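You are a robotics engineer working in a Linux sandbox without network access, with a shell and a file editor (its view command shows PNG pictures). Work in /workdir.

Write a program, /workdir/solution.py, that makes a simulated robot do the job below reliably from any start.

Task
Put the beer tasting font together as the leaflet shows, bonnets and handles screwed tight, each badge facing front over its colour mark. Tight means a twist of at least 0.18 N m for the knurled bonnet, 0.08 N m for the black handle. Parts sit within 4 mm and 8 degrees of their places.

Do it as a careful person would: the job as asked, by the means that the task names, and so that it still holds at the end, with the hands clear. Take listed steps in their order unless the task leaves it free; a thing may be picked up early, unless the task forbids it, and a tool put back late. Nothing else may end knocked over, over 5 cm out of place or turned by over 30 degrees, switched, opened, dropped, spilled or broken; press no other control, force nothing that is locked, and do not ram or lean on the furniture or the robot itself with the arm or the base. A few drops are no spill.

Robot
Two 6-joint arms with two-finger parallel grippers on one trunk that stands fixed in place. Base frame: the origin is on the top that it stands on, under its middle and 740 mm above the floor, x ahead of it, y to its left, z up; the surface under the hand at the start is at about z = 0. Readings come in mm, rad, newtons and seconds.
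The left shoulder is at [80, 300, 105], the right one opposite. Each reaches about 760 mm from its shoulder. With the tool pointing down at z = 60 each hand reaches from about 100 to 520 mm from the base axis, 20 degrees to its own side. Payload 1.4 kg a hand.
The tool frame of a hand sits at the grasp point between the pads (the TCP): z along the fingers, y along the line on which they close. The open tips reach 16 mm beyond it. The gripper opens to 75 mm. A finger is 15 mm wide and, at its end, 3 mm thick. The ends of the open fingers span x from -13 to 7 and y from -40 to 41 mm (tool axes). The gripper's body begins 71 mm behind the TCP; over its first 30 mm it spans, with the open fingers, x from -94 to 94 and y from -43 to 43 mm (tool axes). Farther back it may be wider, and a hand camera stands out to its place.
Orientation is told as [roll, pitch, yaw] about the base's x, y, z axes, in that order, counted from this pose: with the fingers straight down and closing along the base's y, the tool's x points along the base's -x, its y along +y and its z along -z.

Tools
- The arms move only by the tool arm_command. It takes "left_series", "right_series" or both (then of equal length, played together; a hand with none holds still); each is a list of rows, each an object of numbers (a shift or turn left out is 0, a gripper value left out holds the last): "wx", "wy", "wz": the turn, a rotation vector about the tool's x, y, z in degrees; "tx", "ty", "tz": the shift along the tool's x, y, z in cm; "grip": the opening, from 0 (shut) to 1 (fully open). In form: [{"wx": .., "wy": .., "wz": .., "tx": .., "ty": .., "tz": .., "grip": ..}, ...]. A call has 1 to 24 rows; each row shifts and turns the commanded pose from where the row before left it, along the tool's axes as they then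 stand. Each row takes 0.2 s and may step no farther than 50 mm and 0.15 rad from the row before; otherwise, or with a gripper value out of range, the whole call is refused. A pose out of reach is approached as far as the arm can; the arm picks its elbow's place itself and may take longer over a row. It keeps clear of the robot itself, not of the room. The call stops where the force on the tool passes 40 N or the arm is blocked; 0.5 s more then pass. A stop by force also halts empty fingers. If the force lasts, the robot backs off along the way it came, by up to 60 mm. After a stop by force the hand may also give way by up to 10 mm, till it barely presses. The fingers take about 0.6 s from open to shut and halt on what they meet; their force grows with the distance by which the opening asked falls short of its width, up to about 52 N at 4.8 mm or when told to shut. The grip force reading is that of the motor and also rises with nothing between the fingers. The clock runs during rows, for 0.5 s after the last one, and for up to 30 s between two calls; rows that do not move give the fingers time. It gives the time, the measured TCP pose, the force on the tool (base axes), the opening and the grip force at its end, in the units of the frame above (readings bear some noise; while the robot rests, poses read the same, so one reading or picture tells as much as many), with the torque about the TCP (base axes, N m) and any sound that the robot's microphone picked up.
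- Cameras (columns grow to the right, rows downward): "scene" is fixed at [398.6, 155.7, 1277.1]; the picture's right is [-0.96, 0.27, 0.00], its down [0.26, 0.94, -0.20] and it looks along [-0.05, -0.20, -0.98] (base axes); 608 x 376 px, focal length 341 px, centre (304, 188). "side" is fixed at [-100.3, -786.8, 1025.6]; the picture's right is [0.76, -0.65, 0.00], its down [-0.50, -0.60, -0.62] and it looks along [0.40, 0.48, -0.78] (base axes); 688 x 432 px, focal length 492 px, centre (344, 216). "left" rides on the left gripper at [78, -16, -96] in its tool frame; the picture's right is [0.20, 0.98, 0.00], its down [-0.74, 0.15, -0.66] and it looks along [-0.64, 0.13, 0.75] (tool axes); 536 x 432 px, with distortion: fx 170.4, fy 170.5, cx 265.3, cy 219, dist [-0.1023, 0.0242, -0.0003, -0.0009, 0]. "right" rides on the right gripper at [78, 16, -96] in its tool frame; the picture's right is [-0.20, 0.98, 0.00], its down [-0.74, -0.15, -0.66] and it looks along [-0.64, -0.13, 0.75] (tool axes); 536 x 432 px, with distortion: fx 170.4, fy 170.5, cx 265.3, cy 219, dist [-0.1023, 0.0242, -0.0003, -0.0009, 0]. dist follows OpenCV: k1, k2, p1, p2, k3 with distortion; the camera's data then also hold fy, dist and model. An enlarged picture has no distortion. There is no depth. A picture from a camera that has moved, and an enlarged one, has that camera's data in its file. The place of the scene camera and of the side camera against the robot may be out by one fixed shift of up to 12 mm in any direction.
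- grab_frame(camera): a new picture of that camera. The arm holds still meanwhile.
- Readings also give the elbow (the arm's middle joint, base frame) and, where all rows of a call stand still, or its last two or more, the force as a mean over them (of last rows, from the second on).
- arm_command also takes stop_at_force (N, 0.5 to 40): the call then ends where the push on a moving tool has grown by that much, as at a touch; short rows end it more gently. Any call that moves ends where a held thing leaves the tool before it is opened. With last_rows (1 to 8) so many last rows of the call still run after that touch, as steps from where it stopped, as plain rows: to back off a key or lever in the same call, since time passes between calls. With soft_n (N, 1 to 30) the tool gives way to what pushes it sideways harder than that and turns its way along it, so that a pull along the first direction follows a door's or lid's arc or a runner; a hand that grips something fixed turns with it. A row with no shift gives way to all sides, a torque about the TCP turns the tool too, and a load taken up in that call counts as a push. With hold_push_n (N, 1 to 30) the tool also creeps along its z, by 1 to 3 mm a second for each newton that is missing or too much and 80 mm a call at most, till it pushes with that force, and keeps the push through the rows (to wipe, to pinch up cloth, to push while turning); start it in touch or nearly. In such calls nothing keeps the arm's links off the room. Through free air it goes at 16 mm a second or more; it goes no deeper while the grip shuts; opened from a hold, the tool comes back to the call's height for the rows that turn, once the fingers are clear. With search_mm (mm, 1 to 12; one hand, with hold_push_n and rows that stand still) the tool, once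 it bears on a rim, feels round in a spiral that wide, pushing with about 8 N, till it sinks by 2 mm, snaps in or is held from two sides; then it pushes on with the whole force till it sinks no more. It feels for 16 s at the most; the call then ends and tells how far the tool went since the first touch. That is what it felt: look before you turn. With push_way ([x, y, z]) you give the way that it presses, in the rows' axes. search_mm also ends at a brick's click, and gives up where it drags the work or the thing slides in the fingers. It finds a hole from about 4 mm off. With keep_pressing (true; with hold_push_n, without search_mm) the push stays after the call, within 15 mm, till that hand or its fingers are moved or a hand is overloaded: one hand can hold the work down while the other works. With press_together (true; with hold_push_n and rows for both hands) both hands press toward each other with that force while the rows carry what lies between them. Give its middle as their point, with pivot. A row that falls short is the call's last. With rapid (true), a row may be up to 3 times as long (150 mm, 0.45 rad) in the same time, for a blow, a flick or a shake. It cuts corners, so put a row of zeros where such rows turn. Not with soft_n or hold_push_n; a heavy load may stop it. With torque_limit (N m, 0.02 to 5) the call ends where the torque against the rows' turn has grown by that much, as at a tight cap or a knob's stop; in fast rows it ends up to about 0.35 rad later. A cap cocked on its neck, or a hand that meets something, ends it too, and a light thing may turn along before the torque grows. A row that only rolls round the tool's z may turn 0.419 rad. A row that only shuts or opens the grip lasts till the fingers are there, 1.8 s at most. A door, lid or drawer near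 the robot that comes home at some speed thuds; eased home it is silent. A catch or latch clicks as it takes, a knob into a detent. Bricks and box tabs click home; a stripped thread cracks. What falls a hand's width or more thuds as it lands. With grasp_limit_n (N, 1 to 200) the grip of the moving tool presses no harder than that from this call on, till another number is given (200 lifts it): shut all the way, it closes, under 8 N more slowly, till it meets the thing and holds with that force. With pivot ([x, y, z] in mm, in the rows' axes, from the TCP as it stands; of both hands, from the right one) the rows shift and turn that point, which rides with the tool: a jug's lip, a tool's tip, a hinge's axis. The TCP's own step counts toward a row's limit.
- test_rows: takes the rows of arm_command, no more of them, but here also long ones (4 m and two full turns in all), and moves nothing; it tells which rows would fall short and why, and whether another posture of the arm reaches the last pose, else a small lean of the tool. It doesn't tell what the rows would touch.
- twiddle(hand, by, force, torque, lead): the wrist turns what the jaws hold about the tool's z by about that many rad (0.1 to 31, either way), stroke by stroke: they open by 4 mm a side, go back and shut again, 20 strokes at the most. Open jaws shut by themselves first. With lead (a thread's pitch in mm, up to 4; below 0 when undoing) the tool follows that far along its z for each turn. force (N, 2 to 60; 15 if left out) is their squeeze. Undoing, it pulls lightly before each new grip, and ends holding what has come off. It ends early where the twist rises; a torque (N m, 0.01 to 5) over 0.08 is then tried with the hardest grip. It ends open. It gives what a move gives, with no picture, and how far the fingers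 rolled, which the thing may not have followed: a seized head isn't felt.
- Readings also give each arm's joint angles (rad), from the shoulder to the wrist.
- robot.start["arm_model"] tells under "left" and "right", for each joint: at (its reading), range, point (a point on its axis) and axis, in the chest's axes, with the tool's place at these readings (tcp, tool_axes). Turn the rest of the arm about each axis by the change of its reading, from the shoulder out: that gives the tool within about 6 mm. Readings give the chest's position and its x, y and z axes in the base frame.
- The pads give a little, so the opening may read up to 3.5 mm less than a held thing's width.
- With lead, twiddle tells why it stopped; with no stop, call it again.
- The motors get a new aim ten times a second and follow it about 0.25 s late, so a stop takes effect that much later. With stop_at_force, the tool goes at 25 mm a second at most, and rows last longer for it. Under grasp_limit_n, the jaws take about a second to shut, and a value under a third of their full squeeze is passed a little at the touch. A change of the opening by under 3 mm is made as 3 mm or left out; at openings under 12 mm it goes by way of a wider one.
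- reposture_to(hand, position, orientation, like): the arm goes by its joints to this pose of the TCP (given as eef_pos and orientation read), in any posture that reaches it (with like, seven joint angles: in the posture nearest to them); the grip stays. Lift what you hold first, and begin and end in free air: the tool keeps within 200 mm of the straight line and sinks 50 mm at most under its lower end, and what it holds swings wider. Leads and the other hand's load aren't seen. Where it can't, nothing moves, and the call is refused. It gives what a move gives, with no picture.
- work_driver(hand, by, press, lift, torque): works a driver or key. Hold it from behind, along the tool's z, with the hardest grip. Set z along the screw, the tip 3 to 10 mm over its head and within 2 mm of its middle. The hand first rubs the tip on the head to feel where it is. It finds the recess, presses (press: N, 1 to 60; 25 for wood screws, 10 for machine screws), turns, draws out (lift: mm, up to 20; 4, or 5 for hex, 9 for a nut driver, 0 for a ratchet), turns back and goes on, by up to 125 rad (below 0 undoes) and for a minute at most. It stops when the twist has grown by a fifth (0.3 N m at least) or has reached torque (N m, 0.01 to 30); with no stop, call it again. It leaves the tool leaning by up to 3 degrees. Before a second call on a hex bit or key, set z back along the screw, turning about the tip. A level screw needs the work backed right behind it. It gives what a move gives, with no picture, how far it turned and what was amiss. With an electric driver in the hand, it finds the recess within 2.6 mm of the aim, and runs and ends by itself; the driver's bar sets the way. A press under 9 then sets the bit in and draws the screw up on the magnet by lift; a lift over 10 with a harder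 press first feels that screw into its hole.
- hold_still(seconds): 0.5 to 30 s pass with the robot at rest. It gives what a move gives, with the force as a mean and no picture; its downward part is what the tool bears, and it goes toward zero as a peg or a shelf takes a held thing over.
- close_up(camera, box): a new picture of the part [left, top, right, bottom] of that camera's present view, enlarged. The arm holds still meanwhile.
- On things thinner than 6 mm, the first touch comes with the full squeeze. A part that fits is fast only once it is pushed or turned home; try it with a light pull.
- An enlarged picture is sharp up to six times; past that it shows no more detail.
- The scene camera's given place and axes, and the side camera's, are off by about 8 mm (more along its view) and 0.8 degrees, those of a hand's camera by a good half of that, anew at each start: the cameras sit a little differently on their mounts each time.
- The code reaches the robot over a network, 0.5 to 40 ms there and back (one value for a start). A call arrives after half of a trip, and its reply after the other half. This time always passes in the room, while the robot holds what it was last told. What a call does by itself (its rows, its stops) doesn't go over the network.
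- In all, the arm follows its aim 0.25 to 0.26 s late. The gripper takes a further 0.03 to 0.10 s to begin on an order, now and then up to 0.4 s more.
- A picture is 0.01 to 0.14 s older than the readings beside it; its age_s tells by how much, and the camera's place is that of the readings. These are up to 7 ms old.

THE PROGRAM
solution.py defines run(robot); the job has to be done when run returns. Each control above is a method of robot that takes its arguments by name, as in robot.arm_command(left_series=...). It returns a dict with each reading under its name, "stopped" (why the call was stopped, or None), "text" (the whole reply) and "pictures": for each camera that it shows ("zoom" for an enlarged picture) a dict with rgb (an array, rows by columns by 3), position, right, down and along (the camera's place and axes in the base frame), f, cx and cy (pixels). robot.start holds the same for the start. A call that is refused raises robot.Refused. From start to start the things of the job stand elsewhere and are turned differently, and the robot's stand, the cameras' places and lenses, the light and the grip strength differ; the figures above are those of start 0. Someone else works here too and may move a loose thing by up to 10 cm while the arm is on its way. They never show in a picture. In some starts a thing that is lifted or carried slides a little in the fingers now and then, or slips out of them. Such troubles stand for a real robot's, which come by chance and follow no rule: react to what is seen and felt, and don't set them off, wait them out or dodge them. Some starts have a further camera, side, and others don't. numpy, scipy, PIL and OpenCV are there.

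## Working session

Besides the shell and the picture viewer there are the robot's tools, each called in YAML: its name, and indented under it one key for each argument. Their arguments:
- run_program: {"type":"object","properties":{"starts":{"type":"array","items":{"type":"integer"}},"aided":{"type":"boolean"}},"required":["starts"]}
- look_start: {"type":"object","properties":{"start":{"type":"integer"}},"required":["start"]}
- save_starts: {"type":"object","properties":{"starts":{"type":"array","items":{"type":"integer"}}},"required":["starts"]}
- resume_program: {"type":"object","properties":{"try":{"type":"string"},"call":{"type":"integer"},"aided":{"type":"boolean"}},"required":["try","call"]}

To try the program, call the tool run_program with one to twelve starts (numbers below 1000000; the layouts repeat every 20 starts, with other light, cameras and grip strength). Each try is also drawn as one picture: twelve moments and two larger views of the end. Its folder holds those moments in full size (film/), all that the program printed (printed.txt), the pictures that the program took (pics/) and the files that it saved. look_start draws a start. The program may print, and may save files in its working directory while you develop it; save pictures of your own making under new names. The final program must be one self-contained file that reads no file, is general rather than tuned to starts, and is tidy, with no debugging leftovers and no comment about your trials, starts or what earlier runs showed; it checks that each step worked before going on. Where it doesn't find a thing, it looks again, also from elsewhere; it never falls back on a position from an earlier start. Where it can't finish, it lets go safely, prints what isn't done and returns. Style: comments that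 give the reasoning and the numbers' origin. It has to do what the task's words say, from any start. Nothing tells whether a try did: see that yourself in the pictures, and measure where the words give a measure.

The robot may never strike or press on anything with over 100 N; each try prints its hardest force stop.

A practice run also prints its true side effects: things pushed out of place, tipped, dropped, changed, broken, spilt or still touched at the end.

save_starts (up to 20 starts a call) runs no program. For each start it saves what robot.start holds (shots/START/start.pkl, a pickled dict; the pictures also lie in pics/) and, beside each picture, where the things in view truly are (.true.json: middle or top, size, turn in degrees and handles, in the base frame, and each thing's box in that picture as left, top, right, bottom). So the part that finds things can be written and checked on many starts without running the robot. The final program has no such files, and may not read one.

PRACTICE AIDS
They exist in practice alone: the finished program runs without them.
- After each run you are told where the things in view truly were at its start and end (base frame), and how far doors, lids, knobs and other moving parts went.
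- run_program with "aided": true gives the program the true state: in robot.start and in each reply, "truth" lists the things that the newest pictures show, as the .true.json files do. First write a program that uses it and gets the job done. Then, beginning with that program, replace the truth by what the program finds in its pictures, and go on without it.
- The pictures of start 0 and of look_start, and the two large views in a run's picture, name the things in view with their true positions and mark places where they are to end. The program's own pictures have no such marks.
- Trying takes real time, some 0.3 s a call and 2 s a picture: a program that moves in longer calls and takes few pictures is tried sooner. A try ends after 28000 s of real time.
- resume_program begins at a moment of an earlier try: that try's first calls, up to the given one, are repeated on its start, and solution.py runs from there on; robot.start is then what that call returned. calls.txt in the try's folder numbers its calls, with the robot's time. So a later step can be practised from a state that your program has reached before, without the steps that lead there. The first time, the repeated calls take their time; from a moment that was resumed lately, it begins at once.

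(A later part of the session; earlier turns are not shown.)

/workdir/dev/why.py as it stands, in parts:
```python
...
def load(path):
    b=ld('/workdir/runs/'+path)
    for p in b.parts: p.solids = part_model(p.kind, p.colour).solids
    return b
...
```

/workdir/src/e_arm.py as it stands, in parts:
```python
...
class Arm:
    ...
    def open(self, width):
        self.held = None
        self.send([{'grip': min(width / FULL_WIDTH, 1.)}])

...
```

```bash
cd /workdir; ls runs | tail -15; cat lg lt; cat dev/why.py; cat dev/p24.py; R=$(ls -d runs/045*93* | head -1); echo $R; grep -n "stopped" $R/log.txt | head -50 | cut -c1-200
```

```text
042_start75
043_start0
044_start0
045_start80
045_start81
045_start84
045_start86
045_start87
045_start91
045_start92
045_start93
045_start94
045_start95
045_start97
045_start99
#!/usr/bin/env python3
# lg RUN [from [to]] [-a]: compact log
import sys,glob,re
a=[x for x in sys.argv[1:] if x[0]!='-'];d=glob.glob(f'/workdir/runs/{a[0]}*')[0];lo=int(a[1]) if len(a)>1 else 0;hi=int(a[2]) if len(a)>2 else 1e9
out='';n=0
for l in open(d+'/log.txt'):
    m=re.match(r'\[(\d+)\] (.*)',l)
    if m: n=int(m[1]);l=m[2]
    if not lo<=n<=hi or re.match(r' *(File "|[~^]+ *$|try: |rest\(|raise |Traceback|$)',l): continue
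    l=re.sub(r'\[ +','[',re.sub(r' +',' ',l.rstrip()))
    f=re.match(r'fit (\d+) (\w+) (.*) (\d\.\d\d) (\d+) x \[(.*?)\] \[(.*?)\]',l)
    if f and '-a' not in sys.argv:
        x=max(abs(float(v)) for v in f[6].split());out+='' if '-q' in sys.argv and float(f[4])>.5 and x<3.5 else f' #{f[1]}{f[3].split()[-1][:3]}{f[4][1:]}/{f[5]}'+(f'^{x:.0f}' if x>1.5 else '')
    elif l.startswith(('over','down','turn','checkpoint','touch','rub','poke','stroke','confirm')) and '-a' not in sys.argv and '-m' not in sys.argv:
        if l[:2]=='tu' and 'False' in l: out+=' t'+l.split()[1]+('' if 'True' in l else '!')
        if l[:2]=='ch': out+=f' ck{n}'
        if l[0]=='r': out+=' r'+l.split()[1]
        if l[:2]=='co': out+=' c'+str(max(abs(round(float(v),1)) for v in l.split('[')[1].split()[:3]))
    else: out+=f'\n[{n}] '+l[:230]
print(out)
#!/bin/bash
# lt RUN...: troubles only
for r in "$@"; do echo "== $r"; grep -E "TROUBLE|REFUSED|riding|found |missing|screwed [01]|Error|slid |stopped stopped.*(force|left the|blocked)|rub " runs/$r/log.txt | sed -E 's/ +/ /g; s/\[ /[/g; s/\] \[.*\]$/]/; s/TROUBLE //' | awk '/rub/{r++;next}{if(r){printf "(rub x%d) ",r;r=0} printf "%s; ",substr($0,1,75)}END{if(r)printf "(rub x%d)",r;print ""}' | cut -c1-1500; done
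exec(open('/workdir/dev/rep.py').read())
def load(path):
    b=ld('/workdir/runs/'+path)
    for p in b.parts: p.solids = part_model(p.kind, p.colour).solids
    return b
def why(b,part,T0=None,n=8,grasps=None):
    T0=part.T if T0 is None else T0;res=[]
    things=[t for t in b.obstacles() if t is not part];names=['table','self']+[t.name for t in things]
    for arm in b.arms.values():
        for gi,g in enumerate(grasps or list_grasps(part.kind)):
            for S in symmetries(part.kind):
                T=T0@S;tool=T@g.G
                if tool[2,2]>.4: continue
                poses=[tool,way_off(part,T,tool)@tool,shift(z=22)@tool];js=[arm.posture.joints(P) for P in poses]
                room=min(map(joint_room,js))
                if room<.04: continue
                gaps,lev=arm.gaps(js,g.opening,things);r=gaps/(.5+np.minimum(.1*lev,12))-.4
                i,j,k=np.unravel_index(r.argmin(),r.shape)
                res.append((round(min(r.min(),(room-.04)/.2),2),arm.hand,gi,'z',tool[:3,2].round(1),names[i],'pose',j,'lever',round(lev[k]),'gap',round(gaps[i,j,k],1),'room',round(room,2)))
    for r in sorted(res,key=lambda r:-r[0])[:n]: print(*r)
def first(run):
    f=sorted(glob.glob(f'/workdir/runs/{run}/ck*.pkl'),key=lambda f:int(f.split('ck')[-1][:-4]))[0];b=load(f.split('runs/')[1])
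    for h in SIDE: setp(b,h,park_poses(h)[-1])
    return b
def upto(b,kind):
    t,g=b.all('tray')[0],b.all('grid')[0];t.T=b.font.T@flat(TRAY_X,0,math.pi/2,8.2);g.T=shift(0,0,16)@t.T
    for kk in list(HEIGHTS)[:list(HEIGHTS).index(kind)]:
        for p,y in zip(b.all(kk),(95,0,-95)): p.T=b.font.T@shift(TAP_X,y,HEIGHTS[kk][0])
exec(open('dev/why.py').read())
b=load('045_start93/ck1069.pkl');arm=b.arms['right']
L={n:r for n,k,kw,r in pickle.load(open('/workdir/runs/045_start93/calls.pkl','rb'))}
print(b.font.T[:3,3],[ (p.centre().round(),p.T[:3,2].round(2)) for p in b.all('handle')])
for n in (1071,1074,1077,1079,1085,1091):
    b.readings=L[n];things=b.obstacles()
    gaps,lev=arm.gaps([arm.joints()],arm.width(),things);k=things.index(b.font)+2;j=gaps[k,0].argmin()
    balls=hand_balls(arm.width(),tuple(arm.mount[:3,3]))
    F,tq=np.array(arm.value('force')),np.array(arm.value('wrist_torque'))*1000
    r=np.cross(F,tq)/(F@F);T=arm.tool()
    print(n,arm.width(),'gap',gaps[k,0,j].round(1),balls[j] if j<len(balls) else j,'tcp in font',apply(inv(b.font.T),T[:3,3]).round(),'pt',apply(inv(b.font.T)@T,balls[min(j,len(balls)-1),:3]).round(),'line(tool)',(r@T[:3,:3]).round(),(unit(F)@T[:3,:3]).round(2))
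runs/045_start93
341:[622] stopped stopped in row 7 (left hand): the torque grew by the amount asked; the commanded pose is now the measured one
343:[628] stopped stopped in row 6 (left hand): the torque grew by the amount asked; the commanded pose is now the measured one
393:[736] stopped stopped in row 7 (right hand): the torque grew by the amount asked; the commanded pose is now the measured one
395:[740] stopped stopped in row 3 (right hand): the torque grew by the amount asked; the commanded pose is now the measured one
447:[844] stopped stopped in row 9 (right hand): the torque grew by the amount asked; the commanded pose is now the measured one
449:[850] stopped stopped in row 3 (right hand): the torque grew by the amount asked; the commanded pose is now the measured one
499:[956] stopped stopped in row 4 (left hand): the torque grew by the amount asked; the commanded pose is now the measured one
501:[962] stopped stopped in row 3 (left hand): the torque grew by the amount asked; the commanded pose is now the measured one
547:[1060] stopped stopped in row 5 (right hand): the torque grew by the amount asked; the commanded pose is now the measured one
549:[1066] stopped stopped in row 2 (right hand): the torque grew by the amount asked; the commanded pose is now the measured one
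558:[1078] stopped stopped in row 5 (right hand): the force on the tool passed its limit at 49 N (the readings are from after the stop); the commanded pose is now the measured one
559:[1080] stopped stopped in row 2 (right hand): the force on the tool passed its limit at 42 N (the readings are from after the stop); the commanded pose is now the measured one
560:[1082] stopped stopped in row 3 (right hand): the force on the tool passed its limit at 40 N (the readings are from after the stop); the commanded pose is now the measured one
561:[1084] stopped stopped in row 4 (right hand): the force on the tool passed its limit at 40 N (the readings are from after the stop); the commanded pose is now the measured one
562:[1085] stopped stopped in row 7 (right hand): the force on the tool passed its limit at 48 N (the readings are from after the stop); the commanded pose is now the measured one
565:[1088] stopped stopped in row 10 (right hand): the force on the tool passed its limit at 45 N (the readings are from after the stop); the commanded pose is now the measured one
566:[1089] stopped stopped in row 11 (right hand): the force on the tool passed its limit at 44 N (the readings are from after the stop); the commanded pose is now the measured one
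567:[1090] stopped stopped in row 12 (right hand): the force on the tool passed its limit at 42 N (the readings are from after the stop); the commanded pose is now the measured one
568:[1091] stopped stopped in row 13 (right hand): the force on the tool passed its limit at 46 N (the readings are from after the stop); the commanded pose is now the measured one
576:[1101] stopped stopped in row 3 (right hand): the force on the tool passed its limit at 40 N (the readings are from after the stop); the commanded pose is now the measured one
579:[1105] stopped stopped in row 6 (right hand): the force on the tool passed its limit at 42 N (the readings are from after the stop); the commanded pose is now the measured one
580:[1106] stopped stopped in row 8 (right hand): the force on the tool passed its limit at 47 N (the readings are from after the stop); the commanded pose is now the measured one
581:[1107] stopped stopped in row 8 (right hand): the force on the tool passed its limit at 44 N (the readings are from after the stop); the commanded pose is now the measured one
582:[1108] stopped stopped in row 8 (right hand): the force on the tool passed its limit at 45 N (the readings are from after the stop); the commanded pose is now the measured one
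583:[1109] stopped stopped in row 7 (right hand): the force on the tool passed its limit at 43 N (the readings are from after the stop); the commanded pose is now the measured one
584:[1110] stopped stopped in row 7 (right hand): the force on the tool passed its limit at 40 N (the readings are from after the stop); the commanded pose is now the measured one
585:[1111] stopped stopped in row 7 (right hand): the force on the tool passed its limit at 43 N (the readings are from after the stop); the commanded pose is now the measured one
586:[1112] stopped stopped in row 7 (right hand): the force on the tool passed its limit at 46 N (the readings are from after the stop); the commanded pose is now the measured one
589:[1115] stopped stopped in row 9 (right hand): the force on the tool passed its limit at 45 N (the readings are from after the stop); the commanded pose is now the measured one
590:[1116] stopped stopped in row 9 (right hand): the force on the tool passed its limit at 42 N (the readings are from after the stop); the commanded pose is now the measured one
591:[1117] stopped stopped in row 10 (right hand): the force on the tool passed its limit at 41 N (the readings are from after the stop); the commanded pose is now the measured one
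592:[1118] stopped stopped in row 11 (right hand): the force on the tool passed its limit at 44 N (the readings are from after the stop); the commanded pose is now the measured one
602:[1132] stopped stopped in row 7 (right hand): the force on the tool passed its limit at 40 N (the readings are from after the stop); the commanded pose is now the measured one
603:[1136] stopped stopped in row 6 (right hand): the force on the tool passed its limit at 41 N (the readings are from after the stop); the commanded pose is now the measured one
604:[1139] stopped stopped in row 7 (right hand): the force on the tool passed its limit at 40 N (the readings are from after the stop); the commanded pose is now the measured one
607:[1142] stopped stopped in row 11 (right hand): the force on the tool passed its limit at 40 N (the readings are from after the stop); the commanded pose is now the measured one
608:[1143] stopped stopped in row 11 (right hand): the force on the tool passed its limit at 41 N (the readings are from after the stop); the commanded pose is now the measured one
609:[1144] stopped stopped in row 12 (right hand): the force on the tool passed its limit at 40 N (the readings are from after the stop); the commanded pose is now the measured one
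610:[1145] stopped stopped in row 12 (right hand): the force on the tool passed its limit at 44 N (the readings are from after the stop); the commanded pose is now the measured one
618:[1155] stopped stopped in row 3 (right hand): the force on the tool passed its limit at 40 N (the readings are from after the stop); the commanded pose is now the measured one
621:[1159] stopped stopped in row 6 (right hand): the force on the tool passed its limit at 42 N (the readings are from after the stop); the commanded pose is now the measured one
622:[1160] stopped stopped in row 9 (right hand): the force on the tool passed its limit at 42 N (the readings are from after the stop); the commanded pose is now the measured one
623:[1162] stopped stopped in row 3 (right hand): the force on the tool passed its limit at 40 N (the readings are from after the stop); the commanded pose is now the measured one
624:[1164] stopped stopped in row 4 (right hand): the force on the tool passed its limit at 40 N (the readings are from after the stop); the commanded pose is now the measured one
625:[1166] stopped stopped in row 3 (right hand): the force on the tool passed its limit at 48 N (the readings are from after the stop); the commanded pose is now the measured one
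628:[1169] stopped stopped in row 10 (right hand): the force on the tool passed its limit at 45 N (the readings are from after the stop); the commanded pose is now the measured one
629:[1170] stopped stopped in row 12 (right hand): the force on the tool passed its limit at 43 N (the readings are from after the stop); the commanded pose is now the measured one
630:[1171] stopped stopped in row 13 (right hand): the force on the tool passed its limit at 45 N (the readings are from after the stop); the commanded pose is now the measured one
631:[1172] stopped stopped in row 14 (right hand): the force on the tool passed its limit at 44 N (the readings are from after the stop); the commanded pose is now the measured one
641:[1188] stopped stopped in row 3 (right hand): the force on the tool passed its limit at 40 N (the readings are from after the stop); the commanded pose is now the measured one
```

```bash
cd /workdir; python - <<'E'
import pickle,numpy as np
np.set_printoptions(precision=1,suppress=True,linewidth=200)
L=pickle.load(open('runs/045_start93/calls.pkl','rb'))
for n,k,kw,r in L:
    if 1069<=n<=1092:
        rows=kw.get('right_series') or kw.get('left_series') or []
        print(n,k,len(rows),np.array(r.get('right_eef_pos',0)),np.array(r.get('right_force',0)),np.array(r.get('right_wrist_torque',0)),r.get('right_gripper_width'),(r.get('stopped') or '')[:50])
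E
./lg 045_start93 1066 1260 | cut -c1-260 | grep -v "stopped stopped" | head -40; python dev/p24.py
```

```text
1069 arm_command 4 [351.2 -53.2 330.1] [-2.2 -0.1 -3.6] [ 0. -0. -0.] 44.3 
1070 arm_command 24 [ 349.4 -260.5  192. ] [ 0.1 -1.4  2.2] [0.  0.  0.1] 54.2 
1071 arm_command 10 [ 396.2 -225.6  121.4] [ 1.2 -0.9  1.2] [-0.   0.1  0.1] 54.2 
1072 grab_frame 0 0 0 0 None 
1073 close_up 0 0 0 0 None 
1074 arm_command 3 [ 401.5 -222.1   79.1] [-8.3 -3.5 10. ] [ 0.9 -1.3  0.4] 54.1 
1075 grab_frame 0 0 0 0 None 
1076 close_up 0 0 0 0 None 
1077 arm_command 2 [ 403.2 -221.4   77.1] [-15.8  -8.9  12.2] [ 1.3 -2.   0.7] 54.1 
1078 arm_command 5 [ 405.5 -220.3   78.9] [-3.5 -1.8  1.6] [ 0.1 -0.2  0.1] 54.2 stopped in row 5 (right hand): the force on the to
1079 arm_command 6 [ 405.5 -220.9   72.6] [-28.2  -9.8  14.7] [ 1.7 -3.   0.9] 54.1 
1080 arm_command 5 [ 406.  -219.6   78.1] [-2.6 -1.6  2.4] [ 0.2 -0.2  0.1] 54.2 stopped in row 2 (right hand): the force on the to
1081 arm_command 6 [ 407.6 -222.5   71.8] [-27.7  -7.3  15.4] [ 1.6 -3.   0.9] 54.2 
1082 arm_command 6 [ 407.8 -219.8   77.4] [-3.3 -1.   2.8] [ 0.1 -0.2  0.1] 54.2 stopped in row 3 (right hand): the force on the to
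1083 arm_command 7 [ 407.9 -222.1   71. ] [-27.4  -7.7  13.8] [ 1.4 -3.2  1. ] 54.4 
1084 arm_command 7 [ 407.8 -218.1   76.4] [-1.8  0.4  2. ] [-0.   0.   0.1] 54.4 stopped in row 4 (right hand): the force on the to
1085 arm_command 7 [ 413.2 -214.5   73.7] [-3.9  0.2  2.4] [ 0.1 -0.2  0.1] 54.4 stopped in row 7 (right hand): the force on the to
1086 grab_frame 0 0 0 0 None 
1087 close_up 0 0 0 0 None 
1088 arm_command 10 [ 413.9 -212.2   73.6] [-1.9 -0.6  3.7] [ 0.1 -0.1  0. ] 54.2 stopped in row 10 (right hand): the force on the t
1089 arm_command 11 [ 415.  -209.3   73.8] [-2.  -0.2  2.7] [ 0.1 -0.   0. ] 54.2 stopped in row 11 (right hand): the force on the t
1090 arm_command 12 [ 416.  -206.    74.4] [-1.7  1.4  2.3] [ 0.1 -0.1  0.1] 54.4 stopped in row 12 (right hand): the force on the t
1091 arm_command 13 [ 416.6 -202.7   74.3] [-1.3  0.2  2.8] [ 0.  -0.   0.1] 54.2 stopped in row 13 (right hand): the force on the t
1092 arm_command 3 [ 415.3 -207.    67.2] [0.9 0.1 0.3] [0. 0. 0.] 0.0 

[1069] screwed 2 1085 ck1069
[1069] carry handle right [162.57 -80. 9.39] 0.8 [-16.4 0. 57.7 -0.2 0.9 -0.4] 2.8 #241boa.93/158 #242han.65/94^3 #243boa.42/150 #244han.62/123
[1094] TROUBLE the fingers missed the handle #247boa.81/162 #248han.61/103
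[1097] found handle [398.8 -218.65 12.64] [1. -0.06 0.05]
[1097] carry handle right [162.57 -80. 9.39] 0.53 [-16.4 0. 57.7 -0.2 0.9 -0.4] 2.8 #249boa.93/188 #250han.62/101
[1121] TROUBLE the fingers missed the handle #255boa.83/156 #256han.60/103
[1124] found handle [398.44 -218.78 12.83] [1. -0.06 0.05]
[1124] carry handle right [162.57 -80. 9.39] 0.49 [-16.4 0. 57.7 -0.2 0.9 -0.4] 2.8 #257boa.93/190 #258han.62/102 #259boa.38/135 #260han.39/74^2
[1148] TROUBLE the fingers missed the handle #263boa.89/169 #264han.64/111^2
[1151] found handle [398.71 -218.83 12.89] [1. -0.06 0.05]
[1151] carry handle right [162.57 -80. 9.39] 0.5 [-16.4 0. 57.7 -0.2 0.9 -0.4] 2.8 #265boa.93/192 #266han.62/101
[1175] TROUBLE the fingers missed the handle #271boa.96/155 #272han.65/108
[1178] found handle [398.19 -219.03 12.99] [1. -0.06 0.04]
[1178] carry handle right [162.57 -80. 9.39] 0.47 [-16.4 0. 57.7 -0.2 0.9 -0.4] 2.8 #273boa.91/173 #274han.63/100 #275boa.42/138 #276han.59/115
[1202] TROUBLE the fingers missed the handle #279boa.02/3 #280han.11/29 #281boa.02/2 #282han.37/46 #283han.63/79
[1210] found handle [406.26 -195.4 21.03] [0.96 0.28 0.06]
[1210] carry handle right final 0.52 [-10.3 0. 34.6 0. 1.3 0. ] 0.7
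[1213] second look 0.46 #284fon.55/192^2 #285han.83/166 #286fon.53/204 #287han.72/167 #288fon.39/132 #289han.65/175
[1229] in hand [62.52 50.75 24.94] #290han.84/103 #291fon.62/82^3
[1232] in hand [32.5 33.03 17.27] #292han.80/73
[1240] second look 0.44 #293fon.66/111^2
[1240] in hand [48.25 39.07 18.55] #294han.80/82 #295fon.57/20 #296han.65/164 c0.3 #297fon.64/219^3 #298han.66/108
[457.09 -48.32   0.  ] [(array([366.,  45., 262.]), array([0., 0., 1.])), (array([ 396., -221.,   12.]), array([ 1.  , -0.06,  0.06])), (array([367., -50., 262.]), array([0., 0., 1.]))]
1071 54.2 gap 19.3 [-43.48  41.79 -30.     0.  ] tcp in font [ -46. -176.  115.] pt [ -46. -132.  166.] line(tool) [ 28. -22. -69.] [-0.78 -0.62 -0.12]
1074 54.1 gap 9.0 [-82.91  42.11 -60.     0.  ] tcp in font [ -40. -172.   72.] pt [ -35. -129.  174.] line(tool) [-109.   50.    3.] [-0.07 -0.09 -0.99]
1077 54.1 gap 8.4 [-82.91  42.11 -60.     0.  ] tcp in font [ -38. -172.   70.] pt [ -35. -129.  172.] line(tool) [-99.  46. -25.] [ 0.15 -0.2  -0.97]
1079 54.1 gap 7.4 [-82.91  42.11 -60.     0.  ] tcp in font [ -36. -171.   66.] pt [ -34. -129.  168.] line(tool) [-97.  38. -31.] [ 0.28 -0.06 -0.96]
1085 54.4 gap 8.2 [-88.  24. -67.   8.] tcp in font [ -28. -164.   66.] pt [ -33. -147.  178.] line(tool) [-41.  21.   4.] [ 0.09  0.34 -0.94]
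1091 54.2 gap 3.0 [-88.  24. -67.   8.] tcp in font [ -24. -152.   67.] pt [ -33. -139.  179.] line(tool) [-10.  19.  13.] [-0.51  0.29 -0.81]
```

```bash
cd /workdir; cat vf; ./vf 045_start93 1.3 284 297; ls runs/045_start93/film | head -20
```

```text
#!/usr/bin/env python3
# vf RUN scale n n n ... : fits side by side
import sys,glob
from PIL import Image,ImageDraw
run,sc=sys.argv[1],float(sys.argv[2]);d=glob.glob(f'/workdir/runs/{run}*')[0];ims=[]
for n in sys.argv[3:]:
    z=n.endswith('z');f=glob.glob(f'{d}/fits/{int(n.rstrip("z")):03d}_*.jpg')[0];i=Image.open(f)
    if z and i.width>700: i=i.crop((i.width-536,0,i.width,i.height))
    i=i.resize((int(i.width*sc),int(i.height*sc)),Image.LANCZOS);ImageDraw.Draw(i).text((2,2),f.split('/')[-1],fill=(255,255,0));ims.append(i)
x=y=h=0;pos=[];wd=0
for i in ims:
    if x+i.width>1620 and x: x=0;y+=h;h=0
    pos.append((x,y));x+=i.width;h=max(h,i.height);wd=max(wd,x)
W=Image.new('RGB',(wd,y+h))
for i,p in zip(ims,pos): W.paste(i,p)
W.save('/tmp/a.png')
00_0s.png
01_70s.png
02_162s.png
03_249s.png
04_369s.png
05_533s.png
06_831s.png
07_1033s.png
08_1272s.png
09_1567s.png
10_2162s.png
11_2424s.png
```

View /tmp/a.png

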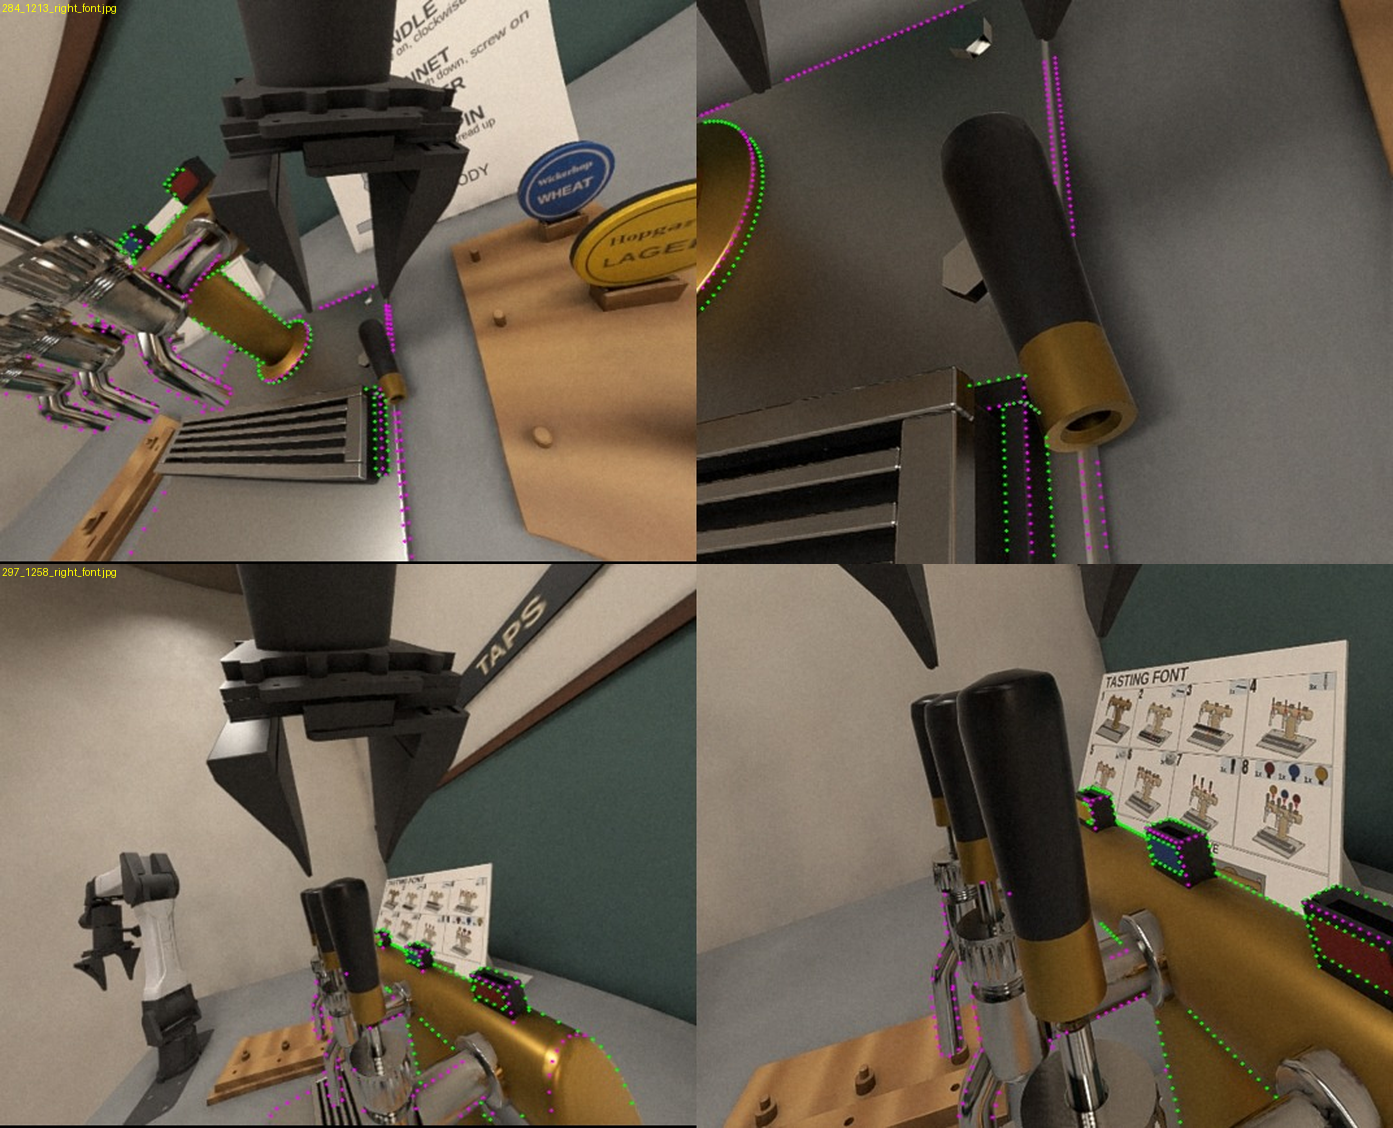

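```bash
cd /workdir; python - <<'E'
import pickle,numpy as np,glob
np.set_printoptions(precision=1,suppress=True,linewidth=200)
for d in sorted(glob.glob('runs/04[1-5]_*')):
    try: L=pickle.load(open(d+'/calls.pkl','rb'))
    except Exception: continue
    out=[];F=[];Q=[]
    for n,k,kw,r in L:
        if k!='arm_command': continue
        h='right' if 'right_series' in kw else 'left'
        f,q=np.linalg.norm(r[h+'_force']),np.linalg.norm(r[h+'_wrist_torque'])
        F.append(f);Q.append(q)
        if (f>19 or q>1.0) and not ('93' in d and 1073<n<1200): out.append(f'{n}{h[0]}:{f:.0f}/{q:.1f}/w{r[h+"_gripper_width"]:.0f}')
    if F: print(d[5:],np.percentile(F,[50,99]),np.percentile(Q,[50,99]),' '.join(out[:22]))
E
```

```text
041_start62 [2.9 9.8] [0.1 0.4] 
041_start63 [ 3.5 13.2] [0.1 0.3] 
041_start65 [ 3.3 13.1] [0.1 0.3] 
041_start67 [ 3.3 12.5] [0.1 0.3] 
041_start68 [ 3.2 13.1] [0.1 0.3] 
041_start69 [ 3.1 11.8] [0.1 0.4] 
041_start70 [ 3.1 12.1] [0.1 0.3] 
041_start71 [ 3.4 12.9] [0.1 0.3] 
041_start75 [ 3.4 12.4] [0.1 0.4] 
041_start76 [ 3.3 11.9] [0.1 0.3] 
041_start78 [ 2.9 11.3] [0.1 0.3] 
041_start79 [ 3.3 12. ] [0.1 0.3] 
042_start75 [ 4.1 11.8] [0.1 0.2] 
044_start0 [ 3.1 10.7] [0.1 1.3] 109r:14/2.5/w0
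045_start80 [ 3.4 13.5] [0.1 0.4] 
045_start81 [ 3.2 12. ] [0.1 0.4] 
045_start84 [ 2.9 13.5] [0.1 0.4] 
045_start86 [ 3.2 12.3] [0.1 0.3] 
045_start87 [ 3.1 13.7] [0.1 0.3] 
045_start91 [ 3.3 13.2] [0.1 0.4] 
045_start92 [ 3.  11.2] [0.1 0.4] 
045_start93 [ 3.4 26.6] [0.1 2.5] 
045_start94 [ 2.9 12.1] [0.1 0.3] 
045_start95 [ 3.3 13.3] [0.1 0.3] 1142r:28/0.9/w44 1143r:26/0.8/w44 1144r:22/0.2/w20
045_start97 [ 3.3 12.6] [0.1 0.3] 
045_start99 [ 3.5 11.9] [0.1 0.3] 
```

```bash
cd /workdir; python - <<'E'
import pickle,numpy as np
np.set_printoptions(precision=1,suppress=True,linewidth=200)
for d,a,b in (('045_start95',1132,1148),('044_start0',105,112)):
  L=pickle.load(open(f'runs/{d}/calls.pkl','rb'))
  for n,k,kw,r in L:
    if a<=n<=b and k=='arm_command':
        rows=kw.get('right_series') or kw.get('left_series') or []
        print(n,k,len(rows),np.array(r.get('right_eef_pos',0)),np.array(r.get('right_orientation'))*57.3,np.array(r.get('right_force',0)),np.array(r.get('right_wrist_torque',0)),r.get('right_gripper_width'),(r.get('stopped') or '')[:50])
E
./lg 045_start95 1120 1200 | cut -c1-260 | head -20; ./lg 044_start0 90 125 -m| cut -c1-200|head -20; cat runs/045_start9*/calls.pkl | strings | grep -o "stopped in row [0-9]* ([a-z]* hand): [^;(]*" | sed -E 's/[0-9]+//g' | sort | uniq -c; python - <<'E'
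import pickle,glob,re,collections
c=collections.Counter()
for d in glob.glob('/workdir/runs/0[2-4]*'):
    try: L=pickle.load(open(d+'/calls.pkl','rb'))
    except Exception: continue
    for n,k,kw,r in L:
        if r.get('stopped'): c[re.sub(r'[\d.]+|left |right ','',r['stopped'])[:170]]+=1
for k,v in c.items(): print(v,k)
E
```

```text
1133 arm_command 3 [ 370.4 -193.8   74.4] [ 16.5 -17.7  48.7] [0.6 1.  2.3] [0.1 0.1 0. ] 44.4 
1136 arm_command 1 [ 370.1 -195.3   71.6] [ 16.9 -17.9  48.1] [-1.2 -0.2  0.4] [-0. -0.  0.] 44.4 
1137 arm_command 4 [ 364.7 -193.1   45.5] [ 16.7 -18.2  47.1] [ 4.6 -1.9  8.8] [-0.1 -0.1  0. ] 44.2 
1140 arm_command 1 [ 364.6 -192.7   44.7] [ 16.1 -18.5  46.9] [ 2.9 -2.9 13.2] [-0.2 -0.2 -0. ] 44.2 
1141 arm_command 1 [ 364.4 -192.7   44.5] [ 15.8 -18.8  47. ] [ 1.6 -2.2 13.6] [-0.2 -0.2 -0. ] 44.2 
1142 arm_command 4 [ 363.1 -192.3   40.6] [ 15.4 -18.2  48.1] [-1.5 -4.4 27.4] [-0.6 -0.6 -0.1] 43.7 
1143 arm_command 1 [ 362.9 -192.3   40.4] [ 15.4 -18.3  48.3] [-2.  -5.  25.4] [-0.5 -0.5 -0.1] 43.9 
1144 arm_command 3 [ 369.5 -184.7   33.4] [ 16.1 -20.7  49. ] [-0.9 -5.2 21.3] [ 0.  -0.1 -0.1] 20.4 
1145 arm_command 4 [ 361.8 -182.7   35.2] [ 17.9 -19.1  49.3] [-5.4 -2.   6.9] [ 0.1 -0.2 -0.1] 20.4 
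1146 arm_command 3 [ 355.1 -180.4   67.4] [ 20.  -17.   49.9] [ 1.1  0.1 -0.1] [ 0.  0. -0.] 0.0 stopped in row 3 (right hand): the held thing left
1147 arm_command 11 [ 375.9 -199.   124.3] [  0.5 -28.3  21.6] [2.8 0.2 2.2] [-0.   0.1  0.1] 74.9 
105 arm_command 1 [314.6 -41.4  85.2] [  8.8 -72.8  34.3] [-0.5  1.4  2.5] [-0.   0.1 -0.1] 0.0 
106 arm_command 1 [313.7 -40.9  81.7] [  8.9 -72.9  34.3] [-2.6 -3.4  3.2] [-0.1  0.1  0.1] 0.0 
107 arm_command 1 [314.3 -41.1  77.3] [  8.8 -72.8  34.3] [-1.2  0.5  1.3] [-0.1  0.   0. ] 0.0 
108 arm_command 1 [314.7 -41.   73.5] [  8.9 -72.8  34.2] [-0.1  0.4  2.4] [-0.1  0.1 -0. ] 0.0 
109 arm_command 1 [314.5 -40.8  73.3] [  9.2 -72.9  34.1] [-4.7 -3.9 12.3] [-1.7  1.9  0.1] 0.0 
110 arm_command 2 [316.3 -42.3 149.4] [  8.2 -71.2  35.1] [-0.4  0.3 -3. ] [ 0.1 -0.1 -0. ] 0.0 

[1121] stopped stopped in row 5 (right hand): the torque grew by the amount asked; the commanded pose is now the measured one t34!
[1126] stopped stopped in row 3 (right hand): the torque grew by the amount asked; the commanded pose is now the measured one t3!
[1129] screwed 2 1084 ck1129
[1129] carry handle right [143.53 -46.47 9.39] 0.83 [-11.9 0. 29.7 0. 0.9 0. ] 1 #259boa.83/157 #260han.65/111^2 #261boa.80/167 #262han.56/124 #263boa.58/81 #264han.55/144
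[1146] stopped stopped in row 3 (right hand): the held thing left the tool; the commanded pose is now the measured one
[1146] TROUBLE the handle slipped out of the fingers #265boa.63/123^2 #266han.11/22 #267boa.63/131 #268han.32/29 #269han.19/20 #270han.31/30 #271han.23/44 #272han.10/2 #273han.09/3 #274han.09/2 #275han.05/1 #276han.08/2 #277han.03/1 #278han.05/1 #279han.03/3 #

[90] 90 -45 aim 20 is 23.5 [-0.9, 0.2, 2.7]
[91] 90 -45 aim 16 is 20.4 [0.3, 0.6, 5.1]
[92] 90 -45 aim 12 is 18.5 [-1.9, -0.4, 4.3]
[93] 90 -45 aim 8 is 17.8 [-0.8, -1.5, 9.6]
[94] 90 -45 aim 4 is 17.7 [0.8, -1.4, -3.0]
[98] second look 0.59 #16fon.76/408^2
[101] 72 0 aim 36 is 36.0 [0.3, 1.3, -1.5]
[102] 72 0 aim 32 is 35.4 [-0.8, 0.9, 1.4]
[103] 72 0 aim 28 is 29.3 [-0.7, 0.4, 1.6]
[104] 72 0 aim 24 is 25.4 [-1.0, 0.7, 2.0]
[105] 72 0 aim 20 is 21.9 [-0.5, 1.4, 2.5]
[106] 72 0 aim 16 is 18.2 [-2.6, -3.4, 3.2]
[107] 72 0 aim 12 is 14.2 [-1.2, 0.5, 1.3]
[108] 72 0 aim 8 is 10.5 [-0.1, 0.4, 2.4]
[109] 72 0 aim 4 is 9.8 [-4.7, -3.9, 12.3]
[110] checkpoint 110
13 stopped in row  (hand): the held thing the tool; the commanded pose is now the measured one
408 stopped in row  (hand): the torque grew by the amount asked; the commanded pose is now the measured one
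47 stopped in row  (hand): the force on the tool passed its limit at  N (the readings are from after the stop); the commanded pose is now the measured one
7 stopped in row  (hand): the arm was blocked; the commanded pose is now the measured onebash: strings: command not found
```

```bash
cd /workdir; cat dev/ed.py; grep -n "class Failed" -A12 src/*.py | head -30; sed -n '/^def search/,$p' src/b_vision.py; for r in runs/045*; do echo -n "${r#*start}: "; grep -E "slid " $r/log.txt | tr '\n' ';'; echo; done
```

```text
def sub(f,a,b,n=1):
    p='/workdir/src/'+f;s=open(p).read()
    assert s.count(a)>=1,(f,a[:60]);assert n!=1 or s.count(a)==1,('many',f,a[:60])
    open(p,'w').write(s.replace(a,b))
def cut(f,a,b,new):
    p='/workdir/src/'+f;s=open(p).read();i=s.index(a);j=s.index(b,i+1) if b else len(s)
    open(p,'w').write(s[:i]+new+s[j:])
src/a_geom.py:14:class Failed(Exception):
src/a_geom.py-15-    """A step could not be done; the message says which."""
src/a_geom.py-16-
src/a_geom.py-17-
src/a_geom.py-18-class Lost(Failed):
src/a_geom.py-19-    """The part is not where it was believed to be, and has to be looked for."""
src/a_geom.py-20-
src/a_geom.py-21-
src/a_geom.py-22-class Stuck(Failed):
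src/a_geom.py-23-    """There is no way on, if things lie as they are believed to."""
src/a_geom.py-24-
src/a_geom.py-25-
src/a_geom.py-26-# ======================================================================== geometry
def search(views, T, prior, blockers=(), budget=3000, keep=3):
    """The best Fit, begun from those of many trial poses whose edges match best.

    The trials fill the prior out to 2.7 sigma, most densely where the pictures change most, and
    3 mm at least, by which the play in a joint can shift the view. A narrow picture joins the
    trials only if no wider one from its camera is there."""
    root, seen = np.linalg.cholesky(prior + spread([1.2] * 3, [0] * 3)), []
    for picture, solids in views:
        if not any(p.C is picture.C and p.f < picture.f for p, _ in views):
            e = seen_edges(picture, solids, T, blockers)
            e = e[np.linspace(0, len(e) - 1, min(len(e), 200)).astype(int)]
            if len(e) > 4:
                uv, normal, _ = edge_pixels(picture, e, inv(picture.C) @ T)
                seen.append((picture, e, normal, edge_rates(picture, e, inv(picture.C) @ T, uv, normal)))
    if not seen:
        return Fit(views, T, prior, (FINE_REACH,), blockers)
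    rates = np.concatenate([rate * 1000 / picture.f for picture, _, _, rate in seen]) @ root
    squares, ways = np.linalg.eigh(rates.T @ rates / len(rates))
    motion, step = np.sqrt(squares.clip(min=1e-9)), max(3., 1500 / max(p.f for p, *_ in seen))
    while np.prod(2 * np.floor(2.7 * motion / step) + 1) > 2 * budget:
        step *= 1.1
    trials = lattice(*[(math.floor(2.7 * m / step), 1) for m in motion])
    trials = trials[np.linalg.norm(trials * step / motion, axis=1) < 2.9]
    twists = (trials * step / motion) @ (root @ ways).T
    scores = sum(edge_scores(*view[:3], T, twists, step) for view in seen)
    reaches = np.geomspace(2.5 * step, FINE_REACH, 6)
    fits = [Fit(views, T, prior, reaches, blockers)] if keep > 2 else []
    while len(fits) < keep and np.isfinite(scores.max()):
        fits.append(Fit(views, T, prior, reaches, blockers, twists[scores.argmax()]))
        scores[np.abs(trials - trials[scores.argmax()]).max(1) < 2] = -np.inf
    best = max(fits, key=lambda fit: fit.merit - .5 * fit.x @ np.linalg.solve(prior, fit.x))
    best.heed([m for p, solids in views for solid in solids for m in solid.measures(p, best.T, blockers)])
    return best


def slid(views, fit, blockers):
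    """Long edges fit nearly as well when they are shifted along x, so shifts of up to 10 cm are
    tried. Returns the one that is clearly better than the fit, or 0."""
    prior = spread(4, .7, .7, .003, .003, .003)
    fits = [Fit(views, fit.T @ shift(x), prior, (16, 8, FINE_REACH), blockers) for x in range(-100, 101, 8)]
    best = max(fits, key=lambda other: other.merit)
    return (inv(fit.T) @ best.T)[0, 3] if best.score > max(.5, fit.score - .05) and best.merit > 1.15 * fit.merit + 6 else 0.


def edge_scores(picture, e, normal, T, twists, step):
    """For each twist, the contrast across the edge points, in a picture blurred to the step."""
    gradients = picture.gradients(round(max(1., .7 * step * picture.f / 1000), 1))
    scores = []
    for some in np.array_split(twists, len(twists) // 1000 + 1):
        moved = e[:, POINT] @ Rotation.from_rotvec(some[:, 3:]).as_matrix().transpose(0, 2, 1) + some[:, None, :3]
        uv = picture.pixels(apply(inv(picture.C) @ T, moved)).round().astype(int)
        inside = uv.clip(0, picture.size - 1)
        slope = np.einsum('hnij,ni->hnj', gradients[inside[..., 1], inside[..., 0]], normal)
        strength = np.where(e[:, LOOK].any(1), (slope * e[:, LOOK]).sum(2), .5 * np.abs(slope.mean(2)))
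        scores.append((strength.clip(-.03, .1) * (inside == uv).all(2)) @ e[:, WEIGHT])
    return np.concatenate(scores)
80: [313] slid parts board -2 0.59;[353] slid parts board 6 0.48;[634] slid parts board -76 0.35;[729] slid parts board 76 0.56;[777] slid parts board 1 0.41;[1231] slid handle board 3 0.48;[1268] slid handle board 4 0.42;
81: [853] slid handle board -3 0.32;[1117] slid handle board -75 0.43;[1137] slid handle board 75 0.47;
84: [449] slid parts board 2 0.47;[575] slid parts board -5 0.54;[579] slid parts board 2 0.47;[692] slid parts board 3 0.36;[834] slid parts board -3 0.54;[856] slid parts board 2 0.51;[1142] slid handle board -2 0.53;[1580] slid handle board 2 0.46;
86: [409] slid parts board -28 0.51;[417] slid parts board 27 0.58;[437] slid parts board -36 0.57;[477] slid parts board 36 0.57;[1368] slid handle board 3 0.4;
87: [1117] slid handle board 3 0.29;
91: [553] slid parts board -1 0.4;
92: [590] slid parts board -4 0.59;
93: [284] slid parts board 3 0.57;[865] slid handle board 4 0.29;
94: [682] slid parts board -37 0.41;[698] slid parts board 36 0.56;[826] slid parts board -3 0.23;
95: 
97: [331] slid parts board 4 0.59;[644] slid parts board 2 0.36;[1288] slid handle board 3 0.42;
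99: [494] slid parts board -2 0.53;[884] slid parts board -1 0.53;[1737] slid handle board -74 0.45;
```

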